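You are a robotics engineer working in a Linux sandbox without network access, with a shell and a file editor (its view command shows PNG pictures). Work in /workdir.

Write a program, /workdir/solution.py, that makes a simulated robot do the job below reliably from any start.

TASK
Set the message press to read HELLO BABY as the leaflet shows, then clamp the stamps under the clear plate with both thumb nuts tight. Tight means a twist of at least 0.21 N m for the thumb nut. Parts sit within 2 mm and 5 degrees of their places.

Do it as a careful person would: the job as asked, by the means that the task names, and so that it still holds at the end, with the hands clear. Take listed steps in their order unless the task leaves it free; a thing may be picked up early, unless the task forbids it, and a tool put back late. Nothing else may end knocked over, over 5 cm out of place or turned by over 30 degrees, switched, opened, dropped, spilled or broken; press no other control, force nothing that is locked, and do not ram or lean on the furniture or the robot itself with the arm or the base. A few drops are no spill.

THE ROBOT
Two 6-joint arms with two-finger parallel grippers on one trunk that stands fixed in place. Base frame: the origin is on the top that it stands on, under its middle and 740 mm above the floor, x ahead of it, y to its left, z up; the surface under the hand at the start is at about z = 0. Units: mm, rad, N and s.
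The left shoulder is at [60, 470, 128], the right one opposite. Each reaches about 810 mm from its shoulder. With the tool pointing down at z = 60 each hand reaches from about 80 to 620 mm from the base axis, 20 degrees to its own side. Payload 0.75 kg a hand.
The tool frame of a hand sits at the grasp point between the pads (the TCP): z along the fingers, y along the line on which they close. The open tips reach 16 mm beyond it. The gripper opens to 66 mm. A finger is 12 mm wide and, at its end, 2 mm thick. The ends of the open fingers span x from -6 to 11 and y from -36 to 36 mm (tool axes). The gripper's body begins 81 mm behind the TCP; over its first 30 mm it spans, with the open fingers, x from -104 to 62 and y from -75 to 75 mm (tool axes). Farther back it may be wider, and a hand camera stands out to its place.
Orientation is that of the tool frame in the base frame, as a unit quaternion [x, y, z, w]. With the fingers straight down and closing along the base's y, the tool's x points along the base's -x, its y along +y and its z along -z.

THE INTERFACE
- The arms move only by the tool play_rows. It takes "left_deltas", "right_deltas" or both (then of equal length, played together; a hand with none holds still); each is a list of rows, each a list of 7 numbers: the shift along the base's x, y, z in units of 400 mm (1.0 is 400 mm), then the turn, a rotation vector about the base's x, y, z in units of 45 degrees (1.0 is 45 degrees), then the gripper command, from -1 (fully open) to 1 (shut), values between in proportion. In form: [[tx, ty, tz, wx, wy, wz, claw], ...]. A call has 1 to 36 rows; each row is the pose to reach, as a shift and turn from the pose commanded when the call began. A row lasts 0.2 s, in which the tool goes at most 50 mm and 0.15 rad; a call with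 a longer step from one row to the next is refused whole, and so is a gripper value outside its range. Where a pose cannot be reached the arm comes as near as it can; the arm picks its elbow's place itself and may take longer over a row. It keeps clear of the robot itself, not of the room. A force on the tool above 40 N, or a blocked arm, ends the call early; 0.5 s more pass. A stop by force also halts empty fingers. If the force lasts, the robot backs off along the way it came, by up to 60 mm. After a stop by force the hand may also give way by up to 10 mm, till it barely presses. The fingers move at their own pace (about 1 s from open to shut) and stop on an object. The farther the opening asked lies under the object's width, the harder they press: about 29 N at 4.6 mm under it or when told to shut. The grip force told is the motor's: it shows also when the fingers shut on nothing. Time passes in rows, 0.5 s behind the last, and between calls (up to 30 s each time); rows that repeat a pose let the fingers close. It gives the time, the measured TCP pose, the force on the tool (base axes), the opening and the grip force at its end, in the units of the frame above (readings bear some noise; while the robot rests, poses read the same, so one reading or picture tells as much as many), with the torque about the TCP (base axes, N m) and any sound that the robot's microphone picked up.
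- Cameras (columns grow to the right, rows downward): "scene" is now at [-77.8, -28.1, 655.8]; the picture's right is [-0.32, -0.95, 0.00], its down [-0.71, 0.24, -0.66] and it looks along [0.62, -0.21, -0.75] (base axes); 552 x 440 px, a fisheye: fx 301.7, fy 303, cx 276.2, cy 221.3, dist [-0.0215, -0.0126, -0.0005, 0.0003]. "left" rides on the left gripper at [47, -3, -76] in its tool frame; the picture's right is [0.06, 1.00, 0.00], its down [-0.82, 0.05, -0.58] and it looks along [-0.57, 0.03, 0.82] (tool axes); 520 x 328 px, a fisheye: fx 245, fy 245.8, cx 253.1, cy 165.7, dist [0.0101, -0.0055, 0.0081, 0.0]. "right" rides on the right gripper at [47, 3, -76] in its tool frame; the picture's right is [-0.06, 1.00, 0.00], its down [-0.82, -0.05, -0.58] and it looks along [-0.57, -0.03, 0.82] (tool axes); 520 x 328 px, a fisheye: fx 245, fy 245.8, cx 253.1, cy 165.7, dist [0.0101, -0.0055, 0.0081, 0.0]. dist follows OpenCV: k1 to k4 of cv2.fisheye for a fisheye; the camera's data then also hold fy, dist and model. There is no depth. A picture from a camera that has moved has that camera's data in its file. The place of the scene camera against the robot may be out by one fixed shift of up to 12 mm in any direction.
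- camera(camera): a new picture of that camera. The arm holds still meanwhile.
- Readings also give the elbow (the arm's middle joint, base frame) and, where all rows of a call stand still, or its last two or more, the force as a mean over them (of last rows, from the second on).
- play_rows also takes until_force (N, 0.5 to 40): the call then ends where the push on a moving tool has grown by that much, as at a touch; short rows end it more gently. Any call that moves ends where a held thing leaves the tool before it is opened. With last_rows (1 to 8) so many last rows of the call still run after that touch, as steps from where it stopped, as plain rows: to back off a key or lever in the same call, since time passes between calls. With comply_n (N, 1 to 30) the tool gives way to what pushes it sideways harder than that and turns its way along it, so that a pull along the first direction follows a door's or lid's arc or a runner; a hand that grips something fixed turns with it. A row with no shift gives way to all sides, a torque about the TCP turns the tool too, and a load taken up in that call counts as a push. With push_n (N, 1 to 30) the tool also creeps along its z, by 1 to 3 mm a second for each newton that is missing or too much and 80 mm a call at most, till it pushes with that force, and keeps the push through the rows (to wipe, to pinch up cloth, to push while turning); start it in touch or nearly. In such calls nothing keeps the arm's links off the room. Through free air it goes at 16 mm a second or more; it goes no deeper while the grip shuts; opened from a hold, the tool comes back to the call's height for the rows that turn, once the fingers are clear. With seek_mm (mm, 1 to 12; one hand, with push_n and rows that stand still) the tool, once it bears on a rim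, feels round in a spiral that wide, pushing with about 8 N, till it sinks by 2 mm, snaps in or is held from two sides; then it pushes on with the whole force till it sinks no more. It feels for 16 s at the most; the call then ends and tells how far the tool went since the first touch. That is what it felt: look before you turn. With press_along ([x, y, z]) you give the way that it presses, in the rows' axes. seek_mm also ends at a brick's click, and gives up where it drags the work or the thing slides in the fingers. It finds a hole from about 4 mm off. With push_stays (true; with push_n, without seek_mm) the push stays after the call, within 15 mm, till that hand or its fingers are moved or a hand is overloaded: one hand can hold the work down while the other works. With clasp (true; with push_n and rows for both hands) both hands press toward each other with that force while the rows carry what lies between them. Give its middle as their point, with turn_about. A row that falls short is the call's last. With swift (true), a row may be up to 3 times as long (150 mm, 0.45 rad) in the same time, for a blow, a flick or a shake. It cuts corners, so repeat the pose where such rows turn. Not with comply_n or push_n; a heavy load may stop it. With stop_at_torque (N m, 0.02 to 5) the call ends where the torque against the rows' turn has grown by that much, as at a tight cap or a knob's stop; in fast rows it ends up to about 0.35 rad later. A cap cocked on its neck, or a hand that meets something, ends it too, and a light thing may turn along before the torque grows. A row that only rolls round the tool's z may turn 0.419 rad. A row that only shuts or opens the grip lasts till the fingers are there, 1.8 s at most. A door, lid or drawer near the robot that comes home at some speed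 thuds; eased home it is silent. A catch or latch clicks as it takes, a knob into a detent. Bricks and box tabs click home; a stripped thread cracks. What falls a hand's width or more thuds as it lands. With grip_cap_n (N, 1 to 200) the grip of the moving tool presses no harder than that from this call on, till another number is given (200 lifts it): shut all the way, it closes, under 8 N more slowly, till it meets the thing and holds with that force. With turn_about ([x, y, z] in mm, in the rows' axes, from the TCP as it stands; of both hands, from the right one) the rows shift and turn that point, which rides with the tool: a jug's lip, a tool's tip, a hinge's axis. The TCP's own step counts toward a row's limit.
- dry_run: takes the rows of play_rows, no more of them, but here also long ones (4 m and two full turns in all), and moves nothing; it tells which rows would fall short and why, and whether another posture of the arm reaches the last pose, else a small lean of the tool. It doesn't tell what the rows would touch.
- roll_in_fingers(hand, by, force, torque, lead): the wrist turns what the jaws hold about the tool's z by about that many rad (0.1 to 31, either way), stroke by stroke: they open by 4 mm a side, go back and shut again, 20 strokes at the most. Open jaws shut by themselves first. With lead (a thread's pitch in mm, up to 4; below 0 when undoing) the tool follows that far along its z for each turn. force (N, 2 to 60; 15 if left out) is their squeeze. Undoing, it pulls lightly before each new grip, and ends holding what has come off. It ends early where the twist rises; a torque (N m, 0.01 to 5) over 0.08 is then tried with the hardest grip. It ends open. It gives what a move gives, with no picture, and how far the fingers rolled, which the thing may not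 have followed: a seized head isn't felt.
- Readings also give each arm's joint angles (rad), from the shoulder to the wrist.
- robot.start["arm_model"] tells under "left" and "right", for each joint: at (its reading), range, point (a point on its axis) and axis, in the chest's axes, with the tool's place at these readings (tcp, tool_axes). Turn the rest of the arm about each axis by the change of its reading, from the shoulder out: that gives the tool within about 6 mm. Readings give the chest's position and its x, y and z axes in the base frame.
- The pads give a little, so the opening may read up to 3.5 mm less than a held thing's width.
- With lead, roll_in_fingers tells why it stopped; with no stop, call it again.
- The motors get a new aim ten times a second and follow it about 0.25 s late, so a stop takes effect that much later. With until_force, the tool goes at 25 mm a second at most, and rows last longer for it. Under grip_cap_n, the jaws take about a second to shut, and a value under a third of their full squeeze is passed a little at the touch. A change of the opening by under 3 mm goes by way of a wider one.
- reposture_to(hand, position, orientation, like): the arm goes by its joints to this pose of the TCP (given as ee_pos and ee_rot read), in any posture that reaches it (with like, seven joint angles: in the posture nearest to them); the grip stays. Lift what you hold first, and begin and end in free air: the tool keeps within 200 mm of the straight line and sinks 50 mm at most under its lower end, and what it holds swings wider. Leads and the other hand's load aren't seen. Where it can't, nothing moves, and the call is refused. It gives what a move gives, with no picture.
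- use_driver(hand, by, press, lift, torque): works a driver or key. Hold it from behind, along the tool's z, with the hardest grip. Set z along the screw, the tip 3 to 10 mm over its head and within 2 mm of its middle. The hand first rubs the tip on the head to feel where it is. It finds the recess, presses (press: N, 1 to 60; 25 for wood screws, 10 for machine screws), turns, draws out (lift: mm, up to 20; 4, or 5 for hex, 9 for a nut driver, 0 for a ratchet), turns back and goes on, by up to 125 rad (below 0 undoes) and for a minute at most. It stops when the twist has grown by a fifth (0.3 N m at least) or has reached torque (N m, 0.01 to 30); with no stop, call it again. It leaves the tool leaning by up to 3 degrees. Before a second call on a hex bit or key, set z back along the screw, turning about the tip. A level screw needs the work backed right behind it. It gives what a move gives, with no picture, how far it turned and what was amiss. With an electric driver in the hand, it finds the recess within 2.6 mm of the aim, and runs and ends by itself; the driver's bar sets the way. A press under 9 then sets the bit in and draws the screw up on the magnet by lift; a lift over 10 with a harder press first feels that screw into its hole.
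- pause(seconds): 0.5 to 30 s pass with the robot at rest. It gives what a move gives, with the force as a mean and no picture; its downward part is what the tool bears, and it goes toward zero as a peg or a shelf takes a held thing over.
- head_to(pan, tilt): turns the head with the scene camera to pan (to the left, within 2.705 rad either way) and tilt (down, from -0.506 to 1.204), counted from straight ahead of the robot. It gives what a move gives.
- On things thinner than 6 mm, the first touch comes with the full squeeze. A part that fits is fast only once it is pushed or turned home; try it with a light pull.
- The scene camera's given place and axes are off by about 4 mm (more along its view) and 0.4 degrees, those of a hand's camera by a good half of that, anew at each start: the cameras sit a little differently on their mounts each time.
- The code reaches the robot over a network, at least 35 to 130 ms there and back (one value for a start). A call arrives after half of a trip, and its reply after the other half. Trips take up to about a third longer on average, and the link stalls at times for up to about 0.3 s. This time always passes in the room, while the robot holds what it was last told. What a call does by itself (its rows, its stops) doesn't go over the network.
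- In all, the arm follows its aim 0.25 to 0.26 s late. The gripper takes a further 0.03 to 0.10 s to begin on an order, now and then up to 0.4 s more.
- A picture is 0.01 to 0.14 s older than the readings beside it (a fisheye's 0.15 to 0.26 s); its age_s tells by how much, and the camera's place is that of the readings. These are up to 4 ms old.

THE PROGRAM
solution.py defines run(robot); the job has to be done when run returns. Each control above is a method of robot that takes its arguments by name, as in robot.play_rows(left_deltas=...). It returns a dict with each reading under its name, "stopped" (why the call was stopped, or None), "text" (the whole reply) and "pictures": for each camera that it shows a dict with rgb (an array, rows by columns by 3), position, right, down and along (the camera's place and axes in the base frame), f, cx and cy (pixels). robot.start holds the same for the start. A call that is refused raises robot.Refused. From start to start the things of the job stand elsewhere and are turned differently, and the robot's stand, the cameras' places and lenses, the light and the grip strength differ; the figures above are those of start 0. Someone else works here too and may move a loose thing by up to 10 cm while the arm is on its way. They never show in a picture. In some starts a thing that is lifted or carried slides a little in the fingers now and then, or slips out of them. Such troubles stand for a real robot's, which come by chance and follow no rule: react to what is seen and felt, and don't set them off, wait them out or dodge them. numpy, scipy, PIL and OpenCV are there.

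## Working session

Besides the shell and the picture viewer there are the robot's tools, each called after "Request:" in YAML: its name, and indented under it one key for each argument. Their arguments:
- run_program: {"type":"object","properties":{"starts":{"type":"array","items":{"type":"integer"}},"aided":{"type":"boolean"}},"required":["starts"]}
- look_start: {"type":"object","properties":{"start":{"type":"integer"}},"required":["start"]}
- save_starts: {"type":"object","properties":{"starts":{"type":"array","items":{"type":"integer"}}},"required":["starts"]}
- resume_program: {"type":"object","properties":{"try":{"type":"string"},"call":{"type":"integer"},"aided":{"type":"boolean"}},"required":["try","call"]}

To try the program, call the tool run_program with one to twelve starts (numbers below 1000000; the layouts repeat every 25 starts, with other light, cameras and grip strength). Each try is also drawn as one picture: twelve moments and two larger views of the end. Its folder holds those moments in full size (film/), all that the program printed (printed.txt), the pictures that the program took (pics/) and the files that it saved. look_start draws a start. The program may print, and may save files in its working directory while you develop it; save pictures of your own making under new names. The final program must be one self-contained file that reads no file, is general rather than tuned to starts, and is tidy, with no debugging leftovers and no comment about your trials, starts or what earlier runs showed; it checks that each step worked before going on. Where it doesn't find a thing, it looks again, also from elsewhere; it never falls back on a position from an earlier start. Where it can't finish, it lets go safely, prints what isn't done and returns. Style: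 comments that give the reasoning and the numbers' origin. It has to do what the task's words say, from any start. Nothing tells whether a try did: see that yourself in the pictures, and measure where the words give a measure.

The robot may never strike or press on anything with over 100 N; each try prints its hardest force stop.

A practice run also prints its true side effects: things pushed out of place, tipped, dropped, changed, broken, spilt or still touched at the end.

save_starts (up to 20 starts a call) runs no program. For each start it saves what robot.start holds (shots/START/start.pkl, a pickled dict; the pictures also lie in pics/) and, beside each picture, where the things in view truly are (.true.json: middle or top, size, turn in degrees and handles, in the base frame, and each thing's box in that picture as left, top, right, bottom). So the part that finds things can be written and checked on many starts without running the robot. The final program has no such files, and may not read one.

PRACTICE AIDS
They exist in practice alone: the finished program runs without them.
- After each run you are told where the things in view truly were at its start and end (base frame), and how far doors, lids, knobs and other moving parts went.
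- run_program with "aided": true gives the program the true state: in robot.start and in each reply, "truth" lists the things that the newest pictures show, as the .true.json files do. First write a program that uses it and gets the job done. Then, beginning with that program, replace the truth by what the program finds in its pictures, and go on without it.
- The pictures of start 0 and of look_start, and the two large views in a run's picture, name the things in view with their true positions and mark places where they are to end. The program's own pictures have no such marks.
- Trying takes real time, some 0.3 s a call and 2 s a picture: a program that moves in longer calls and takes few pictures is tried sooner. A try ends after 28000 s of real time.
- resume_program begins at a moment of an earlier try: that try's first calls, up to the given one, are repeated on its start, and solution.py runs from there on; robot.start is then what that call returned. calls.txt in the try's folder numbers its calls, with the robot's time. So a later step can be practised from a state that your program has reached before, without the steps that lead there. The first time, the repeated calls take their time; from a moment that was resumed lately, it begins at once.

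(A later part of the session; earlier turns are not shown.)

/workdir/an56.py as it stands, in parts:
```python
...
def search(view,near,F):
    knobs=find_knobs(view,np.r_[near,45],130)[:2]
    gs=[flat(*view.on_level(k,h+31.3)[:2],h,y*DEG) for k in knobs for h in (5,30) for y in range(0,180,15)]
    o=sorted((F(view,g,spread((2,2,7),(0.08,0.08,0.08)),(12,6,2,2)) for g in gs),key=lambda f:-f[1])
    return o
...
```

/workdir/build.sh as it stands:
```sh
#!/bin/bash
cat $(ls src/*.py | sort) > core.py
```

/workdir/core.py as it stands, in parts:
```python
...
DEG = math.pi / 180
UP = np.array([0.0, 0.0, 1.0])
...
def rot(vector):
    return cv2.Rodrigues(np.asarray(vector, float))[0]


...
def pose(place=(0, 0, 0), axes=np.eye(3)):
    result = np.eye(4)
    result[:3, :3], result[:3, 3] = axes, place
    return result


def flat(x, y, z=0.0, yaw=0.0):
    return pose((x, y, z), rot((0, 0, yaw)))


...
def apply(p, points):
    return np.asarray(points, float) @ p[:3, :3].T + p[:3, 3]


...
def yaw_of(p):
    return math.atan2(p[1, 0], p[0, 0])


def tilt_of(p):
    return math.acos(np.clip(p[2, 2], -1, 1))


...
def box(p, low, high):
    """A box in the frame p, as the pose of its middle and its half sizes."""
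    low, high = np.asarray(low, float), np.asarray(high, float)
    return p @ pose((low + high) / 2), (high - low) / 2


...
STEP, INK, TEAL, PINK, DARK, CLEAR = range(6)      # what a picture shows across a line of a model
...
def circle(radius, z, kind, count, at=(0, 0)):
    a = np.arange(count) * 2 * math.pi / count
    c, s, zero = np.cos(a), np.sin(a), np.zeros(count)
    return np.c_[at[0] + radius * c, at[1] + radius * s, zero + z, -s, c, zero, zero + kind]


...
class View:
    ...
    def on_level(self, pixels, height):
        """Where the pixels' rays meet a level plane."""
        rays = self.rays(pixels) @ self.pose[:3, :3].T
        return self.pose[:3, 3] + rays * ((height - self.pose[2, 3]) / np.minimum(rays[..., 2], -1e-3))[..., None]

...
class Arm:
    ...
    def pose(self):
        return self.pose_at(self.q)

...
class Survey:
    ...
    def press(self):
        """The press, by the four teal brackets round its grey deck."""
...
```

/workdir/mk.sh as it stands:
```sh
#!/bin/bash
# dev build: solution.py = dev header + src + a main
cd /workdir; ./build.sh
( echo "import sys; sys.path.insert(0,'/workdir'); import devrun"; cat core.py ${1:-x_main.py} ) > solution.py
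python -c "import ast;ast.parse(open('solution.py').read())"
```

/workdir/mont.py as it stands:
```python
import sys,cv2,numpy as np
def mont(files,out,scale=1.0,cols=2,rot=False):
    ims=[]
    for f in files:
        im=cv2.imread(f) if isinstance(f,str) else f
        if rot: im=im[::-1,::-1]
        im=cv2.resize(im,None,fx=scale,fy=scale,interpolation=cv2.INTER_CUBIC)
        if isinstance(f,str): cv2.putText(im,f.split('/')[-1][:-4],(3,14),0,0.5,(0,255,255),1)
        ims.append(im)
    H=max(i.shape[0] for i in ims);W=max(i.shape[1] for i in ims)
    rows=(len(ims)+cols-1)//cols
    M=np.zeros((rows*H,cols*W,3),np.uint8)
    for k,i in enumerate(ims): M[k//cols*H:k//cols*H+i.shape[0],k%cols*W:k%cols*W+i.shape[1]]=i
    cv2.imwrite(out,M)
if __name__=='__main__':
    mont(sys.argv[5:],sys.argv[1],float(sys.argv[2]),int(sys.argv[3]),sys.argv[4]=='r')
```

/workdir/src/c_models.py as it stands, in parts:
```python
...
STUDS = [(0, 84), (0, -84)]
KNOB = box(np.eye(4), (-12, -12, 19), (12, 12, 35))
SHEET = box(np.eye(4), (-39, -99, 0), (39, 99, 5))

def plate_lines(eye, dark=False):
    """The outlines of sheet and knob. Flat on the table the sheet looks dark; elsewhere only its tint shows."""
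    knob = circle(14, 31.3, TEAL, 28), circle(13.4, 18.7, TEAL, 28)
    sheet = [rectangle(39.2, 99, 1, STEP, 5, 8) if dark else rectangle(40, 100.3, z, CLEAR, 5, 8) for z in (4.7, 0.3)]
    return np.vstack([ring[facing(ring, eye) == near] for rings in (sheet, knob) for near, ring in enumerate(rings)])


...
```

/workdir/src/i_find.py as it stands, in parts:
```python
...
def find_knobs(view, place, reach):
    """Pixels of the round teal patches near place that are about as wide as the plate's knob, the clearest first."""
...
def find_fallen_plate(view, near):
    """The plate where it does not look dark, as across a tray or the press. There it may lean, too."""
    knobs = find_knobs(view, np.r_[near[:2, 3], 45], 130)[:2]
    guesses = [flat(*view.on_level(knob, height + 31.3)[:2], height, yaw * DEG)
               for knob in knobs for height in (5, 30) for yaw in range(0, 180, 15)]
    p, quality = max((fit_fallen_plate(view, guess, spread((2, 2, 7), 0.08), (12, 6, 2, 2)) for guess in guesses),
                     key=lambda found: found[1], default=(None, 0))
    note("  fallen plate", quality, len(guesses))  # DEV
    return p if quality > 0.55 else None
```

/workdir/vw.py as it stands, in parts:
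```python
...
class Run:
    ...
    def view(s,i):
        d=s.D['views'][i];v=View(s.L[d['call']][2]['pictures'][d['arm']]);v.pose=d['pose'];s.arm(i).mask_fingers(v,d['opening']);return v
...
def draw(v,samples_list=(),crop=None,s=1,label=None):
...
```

View /workdir/v/a.png

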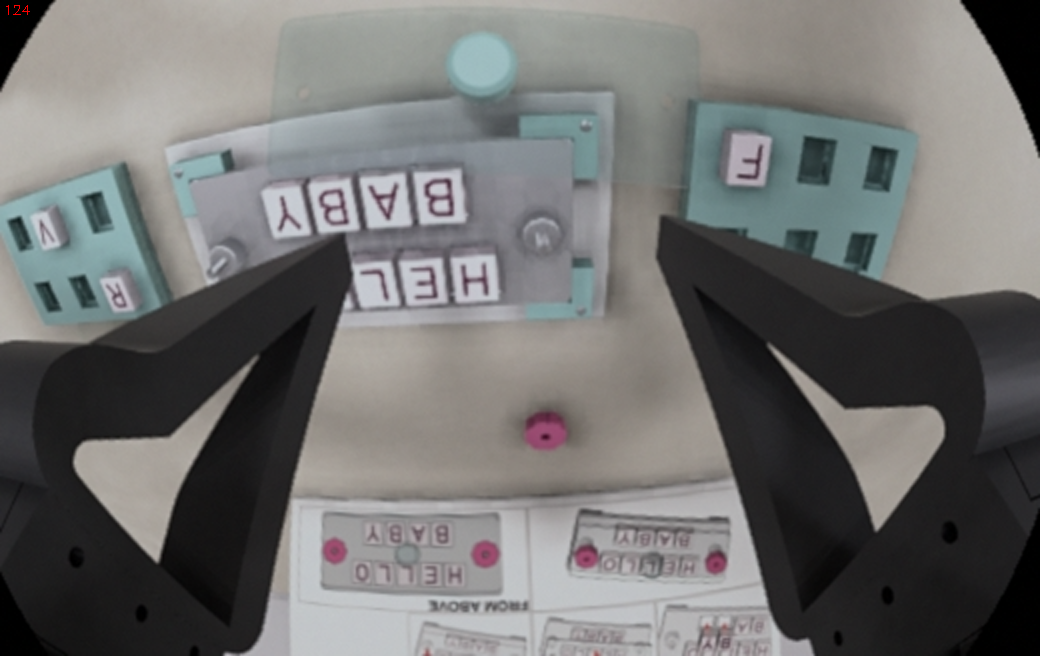

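```bash
cd /workdir && python - <<'EOF'
def sub(p,a,b):
    s=open(p).read();assert s.count(a)==1,(p,a,s.count(a));open(p,'w').write(s.replace(a,b))
sub('src/i_find.py','''    """The plate where it does not look dark, as across a tray or the press. There it may lean, too."""
    knobs = find_knobs(view, np.r_[near[:2, 3], 45], 130)[:2]
    guesses = [flat(*view.on_level(knob, height + 31.3)[:2], height, yaw * DEG)
               for knob in knobs for height in (5, 30) for yaw in range(0, 180, 15)]
''','''    """The plate where it does not look dark: across a tray or the press, or with a long edge propped up on one."""
    knobs = find_knobs(view, np.r_[near[:2, 3], 45], 130)[:2]
    guesses = [flat(*view.on_level(knob, top), yaw * DEG) @ pose(axes=rot((0, lean * DEG, 0))) @ pose(-KNOB_RIM * UP)
               for knob in knobs for top, lean in ((36, 0), (61, 0), (46, 22), (46, -22)) for yaw in range(0, 180, 15)]
''')
sub('src/c_models.py','''KNOB = box(np.eye(4), (-12, -12, 19), (12, 12, 35))
''','''KNOB, KNOB_RIM = box(np.eye(4), (-12, -12, 19), (12, 12, 35)), 31.3
''')
sub('src/c_models.py','circle(14, 31.3, TEAL, 28)','circle(14, KNOB_RIM, TEAL, 28)')
EOF
./build.sh; cat > an60.py <<'EOF'
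from vw import *
import time,re,glob
msgs=[];core.note=lambda *a:msgs.append(a)
def show(p): return None if p is None else 'centre %s yaw %5.1f tilt %4.1f'%(np.round(apply(p,(0,0,17.5)),1),(yaw_of(p)/DEG+90)%180,tilt_of(p)/DEG)
for f in sorted(glob.glob('runs/026*/notes.txt')):
    run=f.split('/')[1];L=open(f).read().splitlines();R=None
    for k,l in enumerate(L):
        if 'fallen plate' in l:
            R=R or Run(run);i=int(re.search(r' v(\d+)',l).group(1));v=R.view(i)
            near=pose(v.on_level(np.array([253.,166.]),0));call=R.D['views'][i]['call']
            t=[t for n,kk,r in R.L[:call+1] for t in r.get('truth',[]) if 'plate' in t['name']][-1]
            p=find_fallen_plate(v,near)
            print(run,i,l.split(']')[1],'->',round(msgs[-1][1],2),show(p),'| true',t['centre'],t['yaw']%180,t.get('tilt'))
EOF
python an60.py
```

```text
026_start131 98    fallen plate 0.93 24 -> 0.93 centre [202.3 -89.7  21.6] yaw  90.1 tilt  6.8 | true [197.0, -92.0, 22.0] 90.0 6
026_start131 106    fallen plate 0.97 24 -> 0.97 centre [202.2 -90.9  22.5] yaw  91.8 tilt  6.3 | true [197.0, -94.0, 22.0] 92.0 6
026_start131 113    fallen plate 0.96 24 -> 0.96 centre [200.3 -93.1  22.9] yaw  92.4 tilt  5.7 | true [196.0, -96.0, 22.0] 92.0 6
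026_start132 89    fallen plate 0.85 48 -> 0.84 centre [198.5  47.4  25.3] yaw  86.1 tilt 10.2 | true [195.0, 51.0, 26.0] 86.0 11
026_start133 94    fallen plate 0.92 48 -> 0.92 centre [351.7 121.2  26.2] yaw  39.6 tilt  5.7 | true [358.0, 116.0, 28.0] 39.0 6
026_start133 99    fallen plate 0.25 48 -> 0.33 None | true [346.0, -10.0, 22.0] 85.0 5
026_start133 103    fallen plate 0 0 -> 0.27 None | true [346.0, -10.0, 22.0] 85.0 5
026_start133 111    fallen plate 0 0 -> 0 None | true [346.0, -10.0, 22.0] 85.0 5
026_start133 112    fallen plate 0 0 -> 0 None | true [346.0, -10.0, 22.0] 85.0 5
026_start133 113    fallen plate 0 0 -> 0 None | true [346.0, -10.0, 22.0] 85.0 5
026_start133 114    fallen plate 0.24 48 -> 0.22 None | true [346.0, -10.0, 22.0] 85.0 5
026_start133 115    fallen plate 0.23 48 -> 0.78 centre [337.2  -3.4  24.5] yaw  85.3 tilt  7.6 | true [346.0, -10.0, 22.0] 85.0 5
026_start133 116    fallen plate 0 0 -> 0 None | true [346.0, -10.0, 22.0] 85.0 5
026_start133 117    fallen plate 0 0 -> 0 None | true [346.0, -10.0, 22.0] 85.0 5
026_start133 118    fallen plate 0.88 24 -> 0.88 centre [340.4  -7.1  20.3] yaw  84.5 tilt  5.3 | true [346.0, -10.0, 22.0] 85.0 5
026_start134 106    fallen plate 0.75 48 -> 0.75 centre [315.9 114.3  28. ] yaw  98.0 tilt 19.0 | true [324.0, 107.0, 29.0] 98.0 19
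026_start134 112    fallen plate 0.85 48 -> 0.85 centre [324.8 117.3  25.7] yaw 100.5 tilt 15.5 | true [333.0, 109.0, 28.0] 100.0 16
026_start134 118    fallen plate 0.93 24 -> 0.93 centre [341.5 127.9  23.6] yaw 107.3 tilt  6.9 | true [350.0, 121.0, 25.0] 107.0 7
026_start135 118    fallen plate 0.52 24 -> 0.22 None | true [334.0, -108.0, 28.0] 88.0 16
026_start135 125    fallen plate 0 0 -> 0.31 None | true [334.0, -108.0, 28.0] 88.0 16
026_start135 132    fallen plate 0 0 -> 0 None | true [334.0, -108.0, 28.0] 88.0 16
026_start135 133    fallen plate 0 0 -> 0 None | true [334.0, -108.0, 28.0] 88.0 16
026_start135 134    fallen plate 0 0 -> 0 None | true [334.0, -108.0, 28.0] 88.0 16
026_start135 135    fallen plate 0 0 -> 0 None | true [334.0, -108.0, 28.0] 88.0 16
026_start135 136    fallen plate 0.21 48 -> 0 None | true [334.0, -108.0, 28.0] 88.0 16
026_start135 137    fallen plate 0 0 -> 0 None | true [334.0, -108.0, 28.0] 88.0 16
026_start135 138    fallen plate 0 0 -> 0 None | true [334.0, -108.0, 28.0] 88.0 16
026_start135 139    fallen plate 0.75 48 -> 0.76 centre [ 340.2 -111.3   28.7] yaw  89.8 tilt 17.0 | true [334.0, -108.0, 28.0] 88.0 16
026_start51 104    fallen plate 0.51 24 -> 0.83 centre [205.2 -53.1  28.8] yaw  96.4 tilt 16.6 | true [198.0, -52.0, 28.0] 97.0 17
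026_start51 110    fallen plate 0 0 -> 0.34 None | true [198.0, -52.0, 28.0] 97.0 17
026_start51 117    fallen plate 0 0 -> 0 None | true [198.0, -52.0, 28.0] 97.0 17
026_start51 118    fallen plate 0 0 -> 0 None | true [198.0, -52.0, 28.0] 97.0 17
026_start51 119    fallen plate 0 0 -> 0 None | true [198.0, -52.0, 28.0] 97.0 17
026_start51 120    fallen plate 0 0 -> 0.67 centre [205.6 -40.2  37.3] yaw  96.7 tilt  9.2 | true [198.0, -52.0, 28.0] 97.0 17
026_start51 121    fallen plate 0.19 48 -> 0.27 None | true [198.0, -52.0, 28.0] 97.0 17
026_start51 122    fallen plate 0.29 48 -> 0 None | true [198.0, -52.0, 28.0] 97.0 17
026_start51 123    fallen plate 0 0 -> 0 None | true [198.0, -52.0, 28.0] 97.0 17
026_start51 124    fallen plate 0.88 24 -> 0.86 centre [205.1 -53.8  27.4] yaw  96.2 tilt 16.5 | true [198.0, -52.0, 28.0] 97.0 17
026_start51 133    fallen plate 0.44 48 -> 0 None | true [211.0, -81.0, 29.0] 90.0 18
026_start51 143    fallen plate 0 0 -> 0.38 None | true [211.0, -81.0, 29.0] 90.0 18
026_start51 148    fallen plate 0 0 -> 0 None | true [211.0, -81.0, 29.0] 90.0 18
026_start51 149    fallen plate 0 0 -> 0 None | true [211.0, -81.0, 29.0] 90.0 18
026_start51 150    fallen plate 0 0 -> 0 None | true [211.0, -81.0, 29.0] 90.0 18
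026_start51 151    fallen plate 0 0 -> 0 None | true [211.0, -81.0, 29.0] 90.0 18
026_start51 152    fallen plate 0.24 48 -> 0.24 None | true [211.0, -81.0, 29.0] 90.0 18
026_start51 153    fallen plate 0.31 24 -> 0 None | true [211.0, -81.0, 29.0] 90.0 18
026_start51 154    fallen plate 0 0 -> 0 None | true [211.0, -81.0, 29.0] 90.0 18
026_start51 155    fallen plate 0.75 48 -> 0.81 centre [218.  -82.8  28.3] yaw  89.3 tilt 18.2 | true [211.0, -81.0, 29.0] 90.0 18
026_start56 91    fallen plate 0.88 24 -> 0.87 centre [187.6 -42.5  23.6] yaw  98.4 tilt  5.4 | true [195.0, -49.0, 22.0] 98.0 5
026_start62 110    fallen plate 0.94 48 -> 0.93 centre [380.5 185.6  25.2] yaw 104.6 tilt 11.8 | true [374.0, 179.0, 25.0] 105.0 12
026_start62 114    fallen plate 0.92 48 -> 0.92 centre [377.2 189.1  25.4] yaw 112.3 tilt 12.0 | true [371.0, 183.0, 26.0] 113.0 13
026_start62 118    fallen plate 0.9 48 -> 0.91 centre [197.1  45.8  27.1] yaw  96.7 tilt 11.6 | true [191.0, 39.0, 28.0] 97.0 12
026_start62 124    fallen plate 0.44 24 -> 0 None | true [219.0, -69.0, 33.0] 85.0 25
026_start62 129    fallen plate 0 0 -> 0.3 None | true [219.0, -69.0, 33.0] 85.0 25
026_start62 135    fallen plate 0 0 -> 0 None | true [219.0, -69.0, 33.0] 85.0 25
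026_start62 136    fallen plate 0 0 -> 0 None | true [219.0, -69.0, 33.0] 85.0 25
026_start62 137    fallen plate 0 0 -> 0 None | true [219.0, -69.0, 33.0] 85.0 25
026_start62 138    fallen plate 0 0 -> 0 None | true [219.0, -69.0, 33.0] 85.0 25
026_start62 139    fallen plate 0.15 48 -> 0.21 None | true [219.0, -69.0, 33.0] 85.0 25
026_start62 140    fallen plate 0 0 -> 0 None | true [219.0, -69.0, 33.0] 85.0 25
026_start62 142    fallen plate 0 0 -> 0 None | true [219.0, -69.0, 33.0] 85.0 25
026_start62 143    fallen plate 0.36 48 -> 0.76 centre [224.6 -61.4  32.6] yaw  84.2 tilt 25.1 | true [219.0, -69.0, 33.0] 85.0 25
026_start62 146    fallen plate 0 0 -> 0 None | true [219.0, -69.0, 33.0] 85.0 25
026_start62 147    fallen plate 0 0 -> 0 None | true [219.0, -69.0, 33.0] 85.0 25
026_start62 148    fallen plate 0.39 24 -> 0.31 None | true [219.0, -69.0, 33.0] 85.0 25
026_start62 152    fallen plate 0 0 -> 0 None | true [219.0, -69.0, 33.0] 85.0 25
026_start62 153    fallen plate 0 0 -> 0 None | true [219.0, -69.0, 33.0] 85.0 25
026_start62 154    fallen plate 0.19 24 -> 0.25 None | true [219.0, -69.0, 33.0] 85.0 25
026_start62 156    fallen plate 0.18 24 -> 0.29 None | true [219.0, -69.0, 33.0] 85.0 25
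```

```bash
cd /workdir && python - <<'EOF'
from vw import *
import re,glob
msgs=[];core.note=lambda *a:msgs.append(a)
def show(p): return None if p is None else 'centre %s yaw %5.1f tilt %4.1f'%(np.round(apply(p,(0,0,17.5)),1),(yaw_of(p)/DEG+90)%180,tilt_of(p)/DEG)
ims=[]
for run,i,near in (('026_start62',124,(262,-53)),('026_start133',99,(265,-30)),('026_start135',118,(297,-97)),('026_start51',104,(173,-12)),('026_start51',133,(243,-82))):
    R=Run(run);v=R.view(i);p=find_fallen_plate(v,flat(*near));print(run,i,msgs[-1],show(p),np.round(find_knobs(v,np.r_[near,45],130)))
    ims.append(draw(v,label=f'{run} {i}'))
mont(ims,'v/a.png',1,3)
EOF
```

```text
026_start62 124 ('  fallen plate', 0.7064791430614266, 48) centre [225.9 -61.5  32. ] yaw  84.4 tilt 24.9 [[238.  31.]]
026_start133 99 ('  fallen plate', 0.2666321327034357, 48) None [[319. 173.]]
026_start135 118 ('  fallen plate', 0.7874164600436324, 96) centre [ 336.2 -110.2   28.6] yaw  88.9 tilt 15.4 [[264.  33.]
 [130. 104.]]
026_start51 104 ('  fallen plate', 0.8328032889790724, 48) centre [205.2 -53.1  28.8] yaw  96.3 tilt 16.6 [[246.  71.]]
026_start51 133 ('  fallen plate', 0.7670715867130803, 48) centre [217.9 -82.   29.4] yaw  89.4 tilt 18.1 [[250.  50.]]
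```

View /workdir/v/a.png

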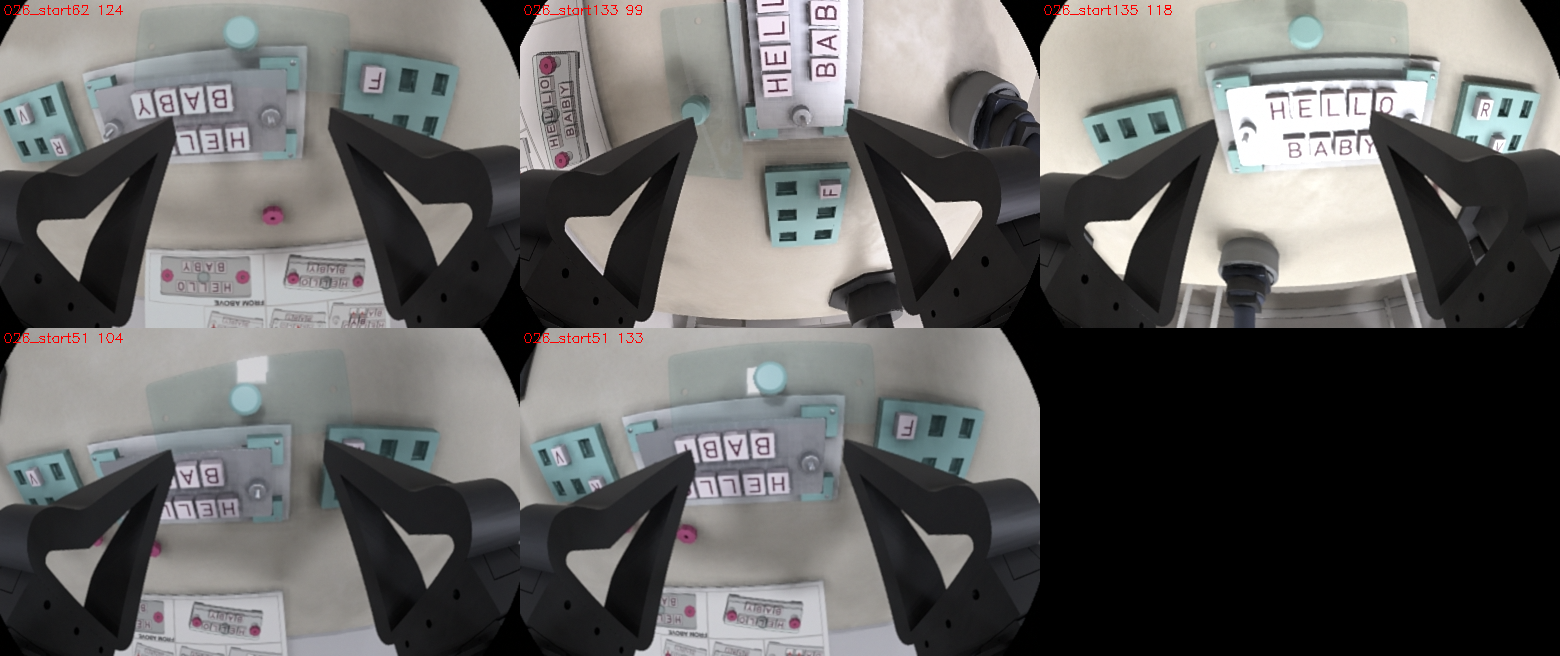

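```bash
cd /workdir && for f in runs/0*/printed.txt; do grep -H -E "slipped|stopped in row.*held thing" $f; done | cut -c1-170; echo; for f in runs/0*/notes.txt; do grep -H -B4 -E "TROUBLE.*(slipped|stopped in row.*held thing)" $f | grep -E "gripped|TROUBLE|load" ; done | cut -c1-190; echo; python - <<'EOF'
import re,glob,collections
n=collections.Counter();big=collections.defaultdict(list)
for f in sorted(glob.glob('runs/01[5-9]*/notes.txt')+glob.glob('runs/02*/notes.txt')):
    kind=None;first=False
    for l in open(f):
        if 'gripped' in l: kind=l.split('gripped ')[1].split()[0];first=True;n[kind]+=1
        m=re.search(r'  load \S+ (\S+) \[([^\]]*)\]',l)
        if m and kind:
            v=[float(x) for x in m.group(2).split()]
            if not first and max(map(abs,v[:3]))>2.5: big[kind].append((f.split('/')[1],v[:3]))
            first=False
print(n)
for k,v in big.items(): print(k,len(v),v[:14])
EOF
```

```text
runs/010_start53/printed.txt:turned 7 t 222.1 roll -0.01 p [251.01 -81.78  62.57] F [-2.2, -4.3, 0.3] M [-0.06, 0.06, -0.06] w 0.0 0.0 ['stopped in row 10 (right hand): t
runs/010_start78/printed.txt:turned 5 t 231.0 roll 2.812 p [242.18 -45.5   67.71] F [1.2, 3.0, -2.8] M [0.16, -0.06, -0.1] w 0.0 18.7 ['stopped in row 17 (right hand): th
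runs/019_start50/printed.txt:the right arm was stopped: stopped in row 9 (right hand): the held thing left the tool; the commanded pose is now the measured one
runs/026_start134/printed.txt:the left arm was stopped: stopped in row 8 (left hand): the held thing left the tool; the commanded pose is now the measured one
runs/026_start62/printed.txt:the plate has slipped out of the fingers

runs/019_start50/notes.txt-[c358 v108 t586] gripped plate 27.0 -2.01
runs/019_start50/notes.txt-[c360 v109 t587]   load 0.91 0.91 [0.76 0.22 0.41 4.09 0.21 3.19] 27.0 [0.91, 0.91, 0.91]
runs/019_start50/notes.txt:[c361 v109 t590] TROUBLE the right arm was stopped: stopped in row 9 (right hand): the held thing left the tool; the commanded pose is now the measured one
runs/026_start134/notes.txt-[c300 v99 t477] gripped plate 26.7 0.12
runs/026_start134/notes.txt-[c302 v100 t479]   load 0.59 0.59 [-0.05  0.13 -0.93 -2.67 -5.7   4.07] 26.7 [0.59, 0.59, 0.59]
runs/026_start134/notes.txt:[c303 v100 t481] TROUBLE the left arm was stopped: stopped in row 8 (left hand): the held thing left the tool; the commanded pose is now the measured one
runs/026_start62/notes.txt-[c315 v104 t457] gripped plate 26.8 0.44
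runs/026_start62/notes.txt:[c317 v105 t459] TROUBLE the plate has slipped out of the fingers

Counter({'stamp': 865, 'nut': 178, 'plate': 124})
stamp 45 [('015_start31', [0.12, 3.08, -1.18]), ('016_start29', [0.12, -1.64, 2.58]), ('016_start30', [0.09, -2.19, -3.86]), ('016_start30', [-3.16, 0.01, -0.47]), ('016_start36', [0.05, -3.52, 2.73]), ('016_start39', [0.12, -0.32, -2.52]), ('016_start41', [-2.59, 0.08, -1.42]), ('016_start42', [-0.31, 2.15, -2.65]), ('016_start42', [0.07, -1.52, 7.77]), ('017_start28', [-0.06, -3.54, 4.85]), ('017_start28', [-0.32, 2.57, -3.3]), ('017_start32', [0.14, -2.78, 4.05]), ('017_start32', [-0.08, -2.61, 3.7]), ('017_start32', [0.12, 2.56, -3.7])]
plate 4 [('016_start25', [-0.02, -0.2, -5.27]), ('025_start112', [0.17, 0.2, -3.73]), ('025_start115', [-0.13, 0.24, -5.57]), ('025_start121', [0.17, 0.22, -6.12])]
nut 3 [('016_start37', [-0.65, -0.39, -2.98]), ('017_start35', [0.44, -1.06, -3.99]), ('019_start50', [-0.44, 0.2, -2.81])]
```

```bash
cd /workdir && ./mk.sh x_drop.py && echo "026_start62 405" > resume.txt
```

```text
(no output)
```

Request:
resume_program:
  try: "026_start62"
  call: 405
  aided: true

```text
start 62: the program ran to its end; ended at 1220 s after 358 calls; force stops 0; side effects: none; picture: runs/027_start62/film.png
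truly, at the start (base frame, mm): letter b stamp middle [169.0, 235.0, 11.0], turned 3.0 degrees; letter o stamp middle [258.0, 105.0, 15.0], turned -90.0 degrees; letter y stamp middle [148.0, 95.0, 11.0], turned 122.0 degrees; letter l stamp middle [440.0, 59.0, 11.0], turned -95.0 degrees; letter a stamp middle [400.0, -218.0, 11.0], turned 158.0 degrees; letter e stamp middle [372.0, -454.0, 11.0], turned 6.0 degrees; letter l stamp middle [326.0, -272.0, 11.0], turned -58.0 degrees; letter h stamp middle [387.0, -346.0, 11.0], turned 67.0 degrees; letter b stamp middle [179.0, -326.0, 11.0], turned -171.0 degrees; clamp plate middle [398.0, 196.0, 18.0], turned 98.0 degrees; thumb nut middle [122.0, -150.0, 8.0], turned 91.0 degrees; thumb nut middle [450.0, -43.0, 8.0], turned -74.0 degrees; press frame middle [295.0, -130.0, 28.0], turned -90.0 degrees; letter f stamp middle [258.0, 57.0, 15.0], turned -90.0 degrees; letter r stamp middle [312.0, -317.0, 15.0], turned -90.0 degrees; leaflet middle [632.0, -55.0, 133.0], turned -89.0 degrees
truly, at the end (base frame, mm): letter b stamp middle [273.0, -143.0, 22.0], turned -90.0 degrees; letter o stamp middle [316.0, -181.0, 22.0], turned -90.0 degrees; letter y stamp middle [273.0, -169.0, 22.0], turned -90.0 degrees; letter l stamp middle [316.0, -156.0, 22.0], turned -90.0 degrees; letter a stamp middle [272.0, -117.0, 22.0], turned -90.0 degrees; letter e stamp middle [316.0, -105.0, 22.0], turned -90.0 degrees; letter l stamp middle [316.0, -130.0, 22.0], turned -90.0 degrees; letter h stamp middle [316.0, -79.0, 22.0], turned 90.0 degrees; letter b stamp middle [273.0, -92.0, 22.0], turned -90.0 degrees; clamp plate middle [295.0, -131.0, 51.0], turned 90.0 degrees; thumb nut middle [294.0, -46.0, 46.0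], turned 8.0 degrees; thumb nut middle [294.0, -214.0, 46.0], turned 51.0 degrees; letter v stamp middle [258.0, -365.0, 15.0], turned -90.0 degrees; letter r stamp middle [312.0, -317.0, 15.0], turned -90.0 degrees; press frame middle [294.0, -130.0, 28.0], turned -90.0 degrees
the nut at y = 84 withstands 0.39 N m
the nut at y = -84 withstands 0.41 N m
the nut at y = -84 withstands 0.40 N m
the nut at y = 84 withstands 0.46 N m
DONE
```

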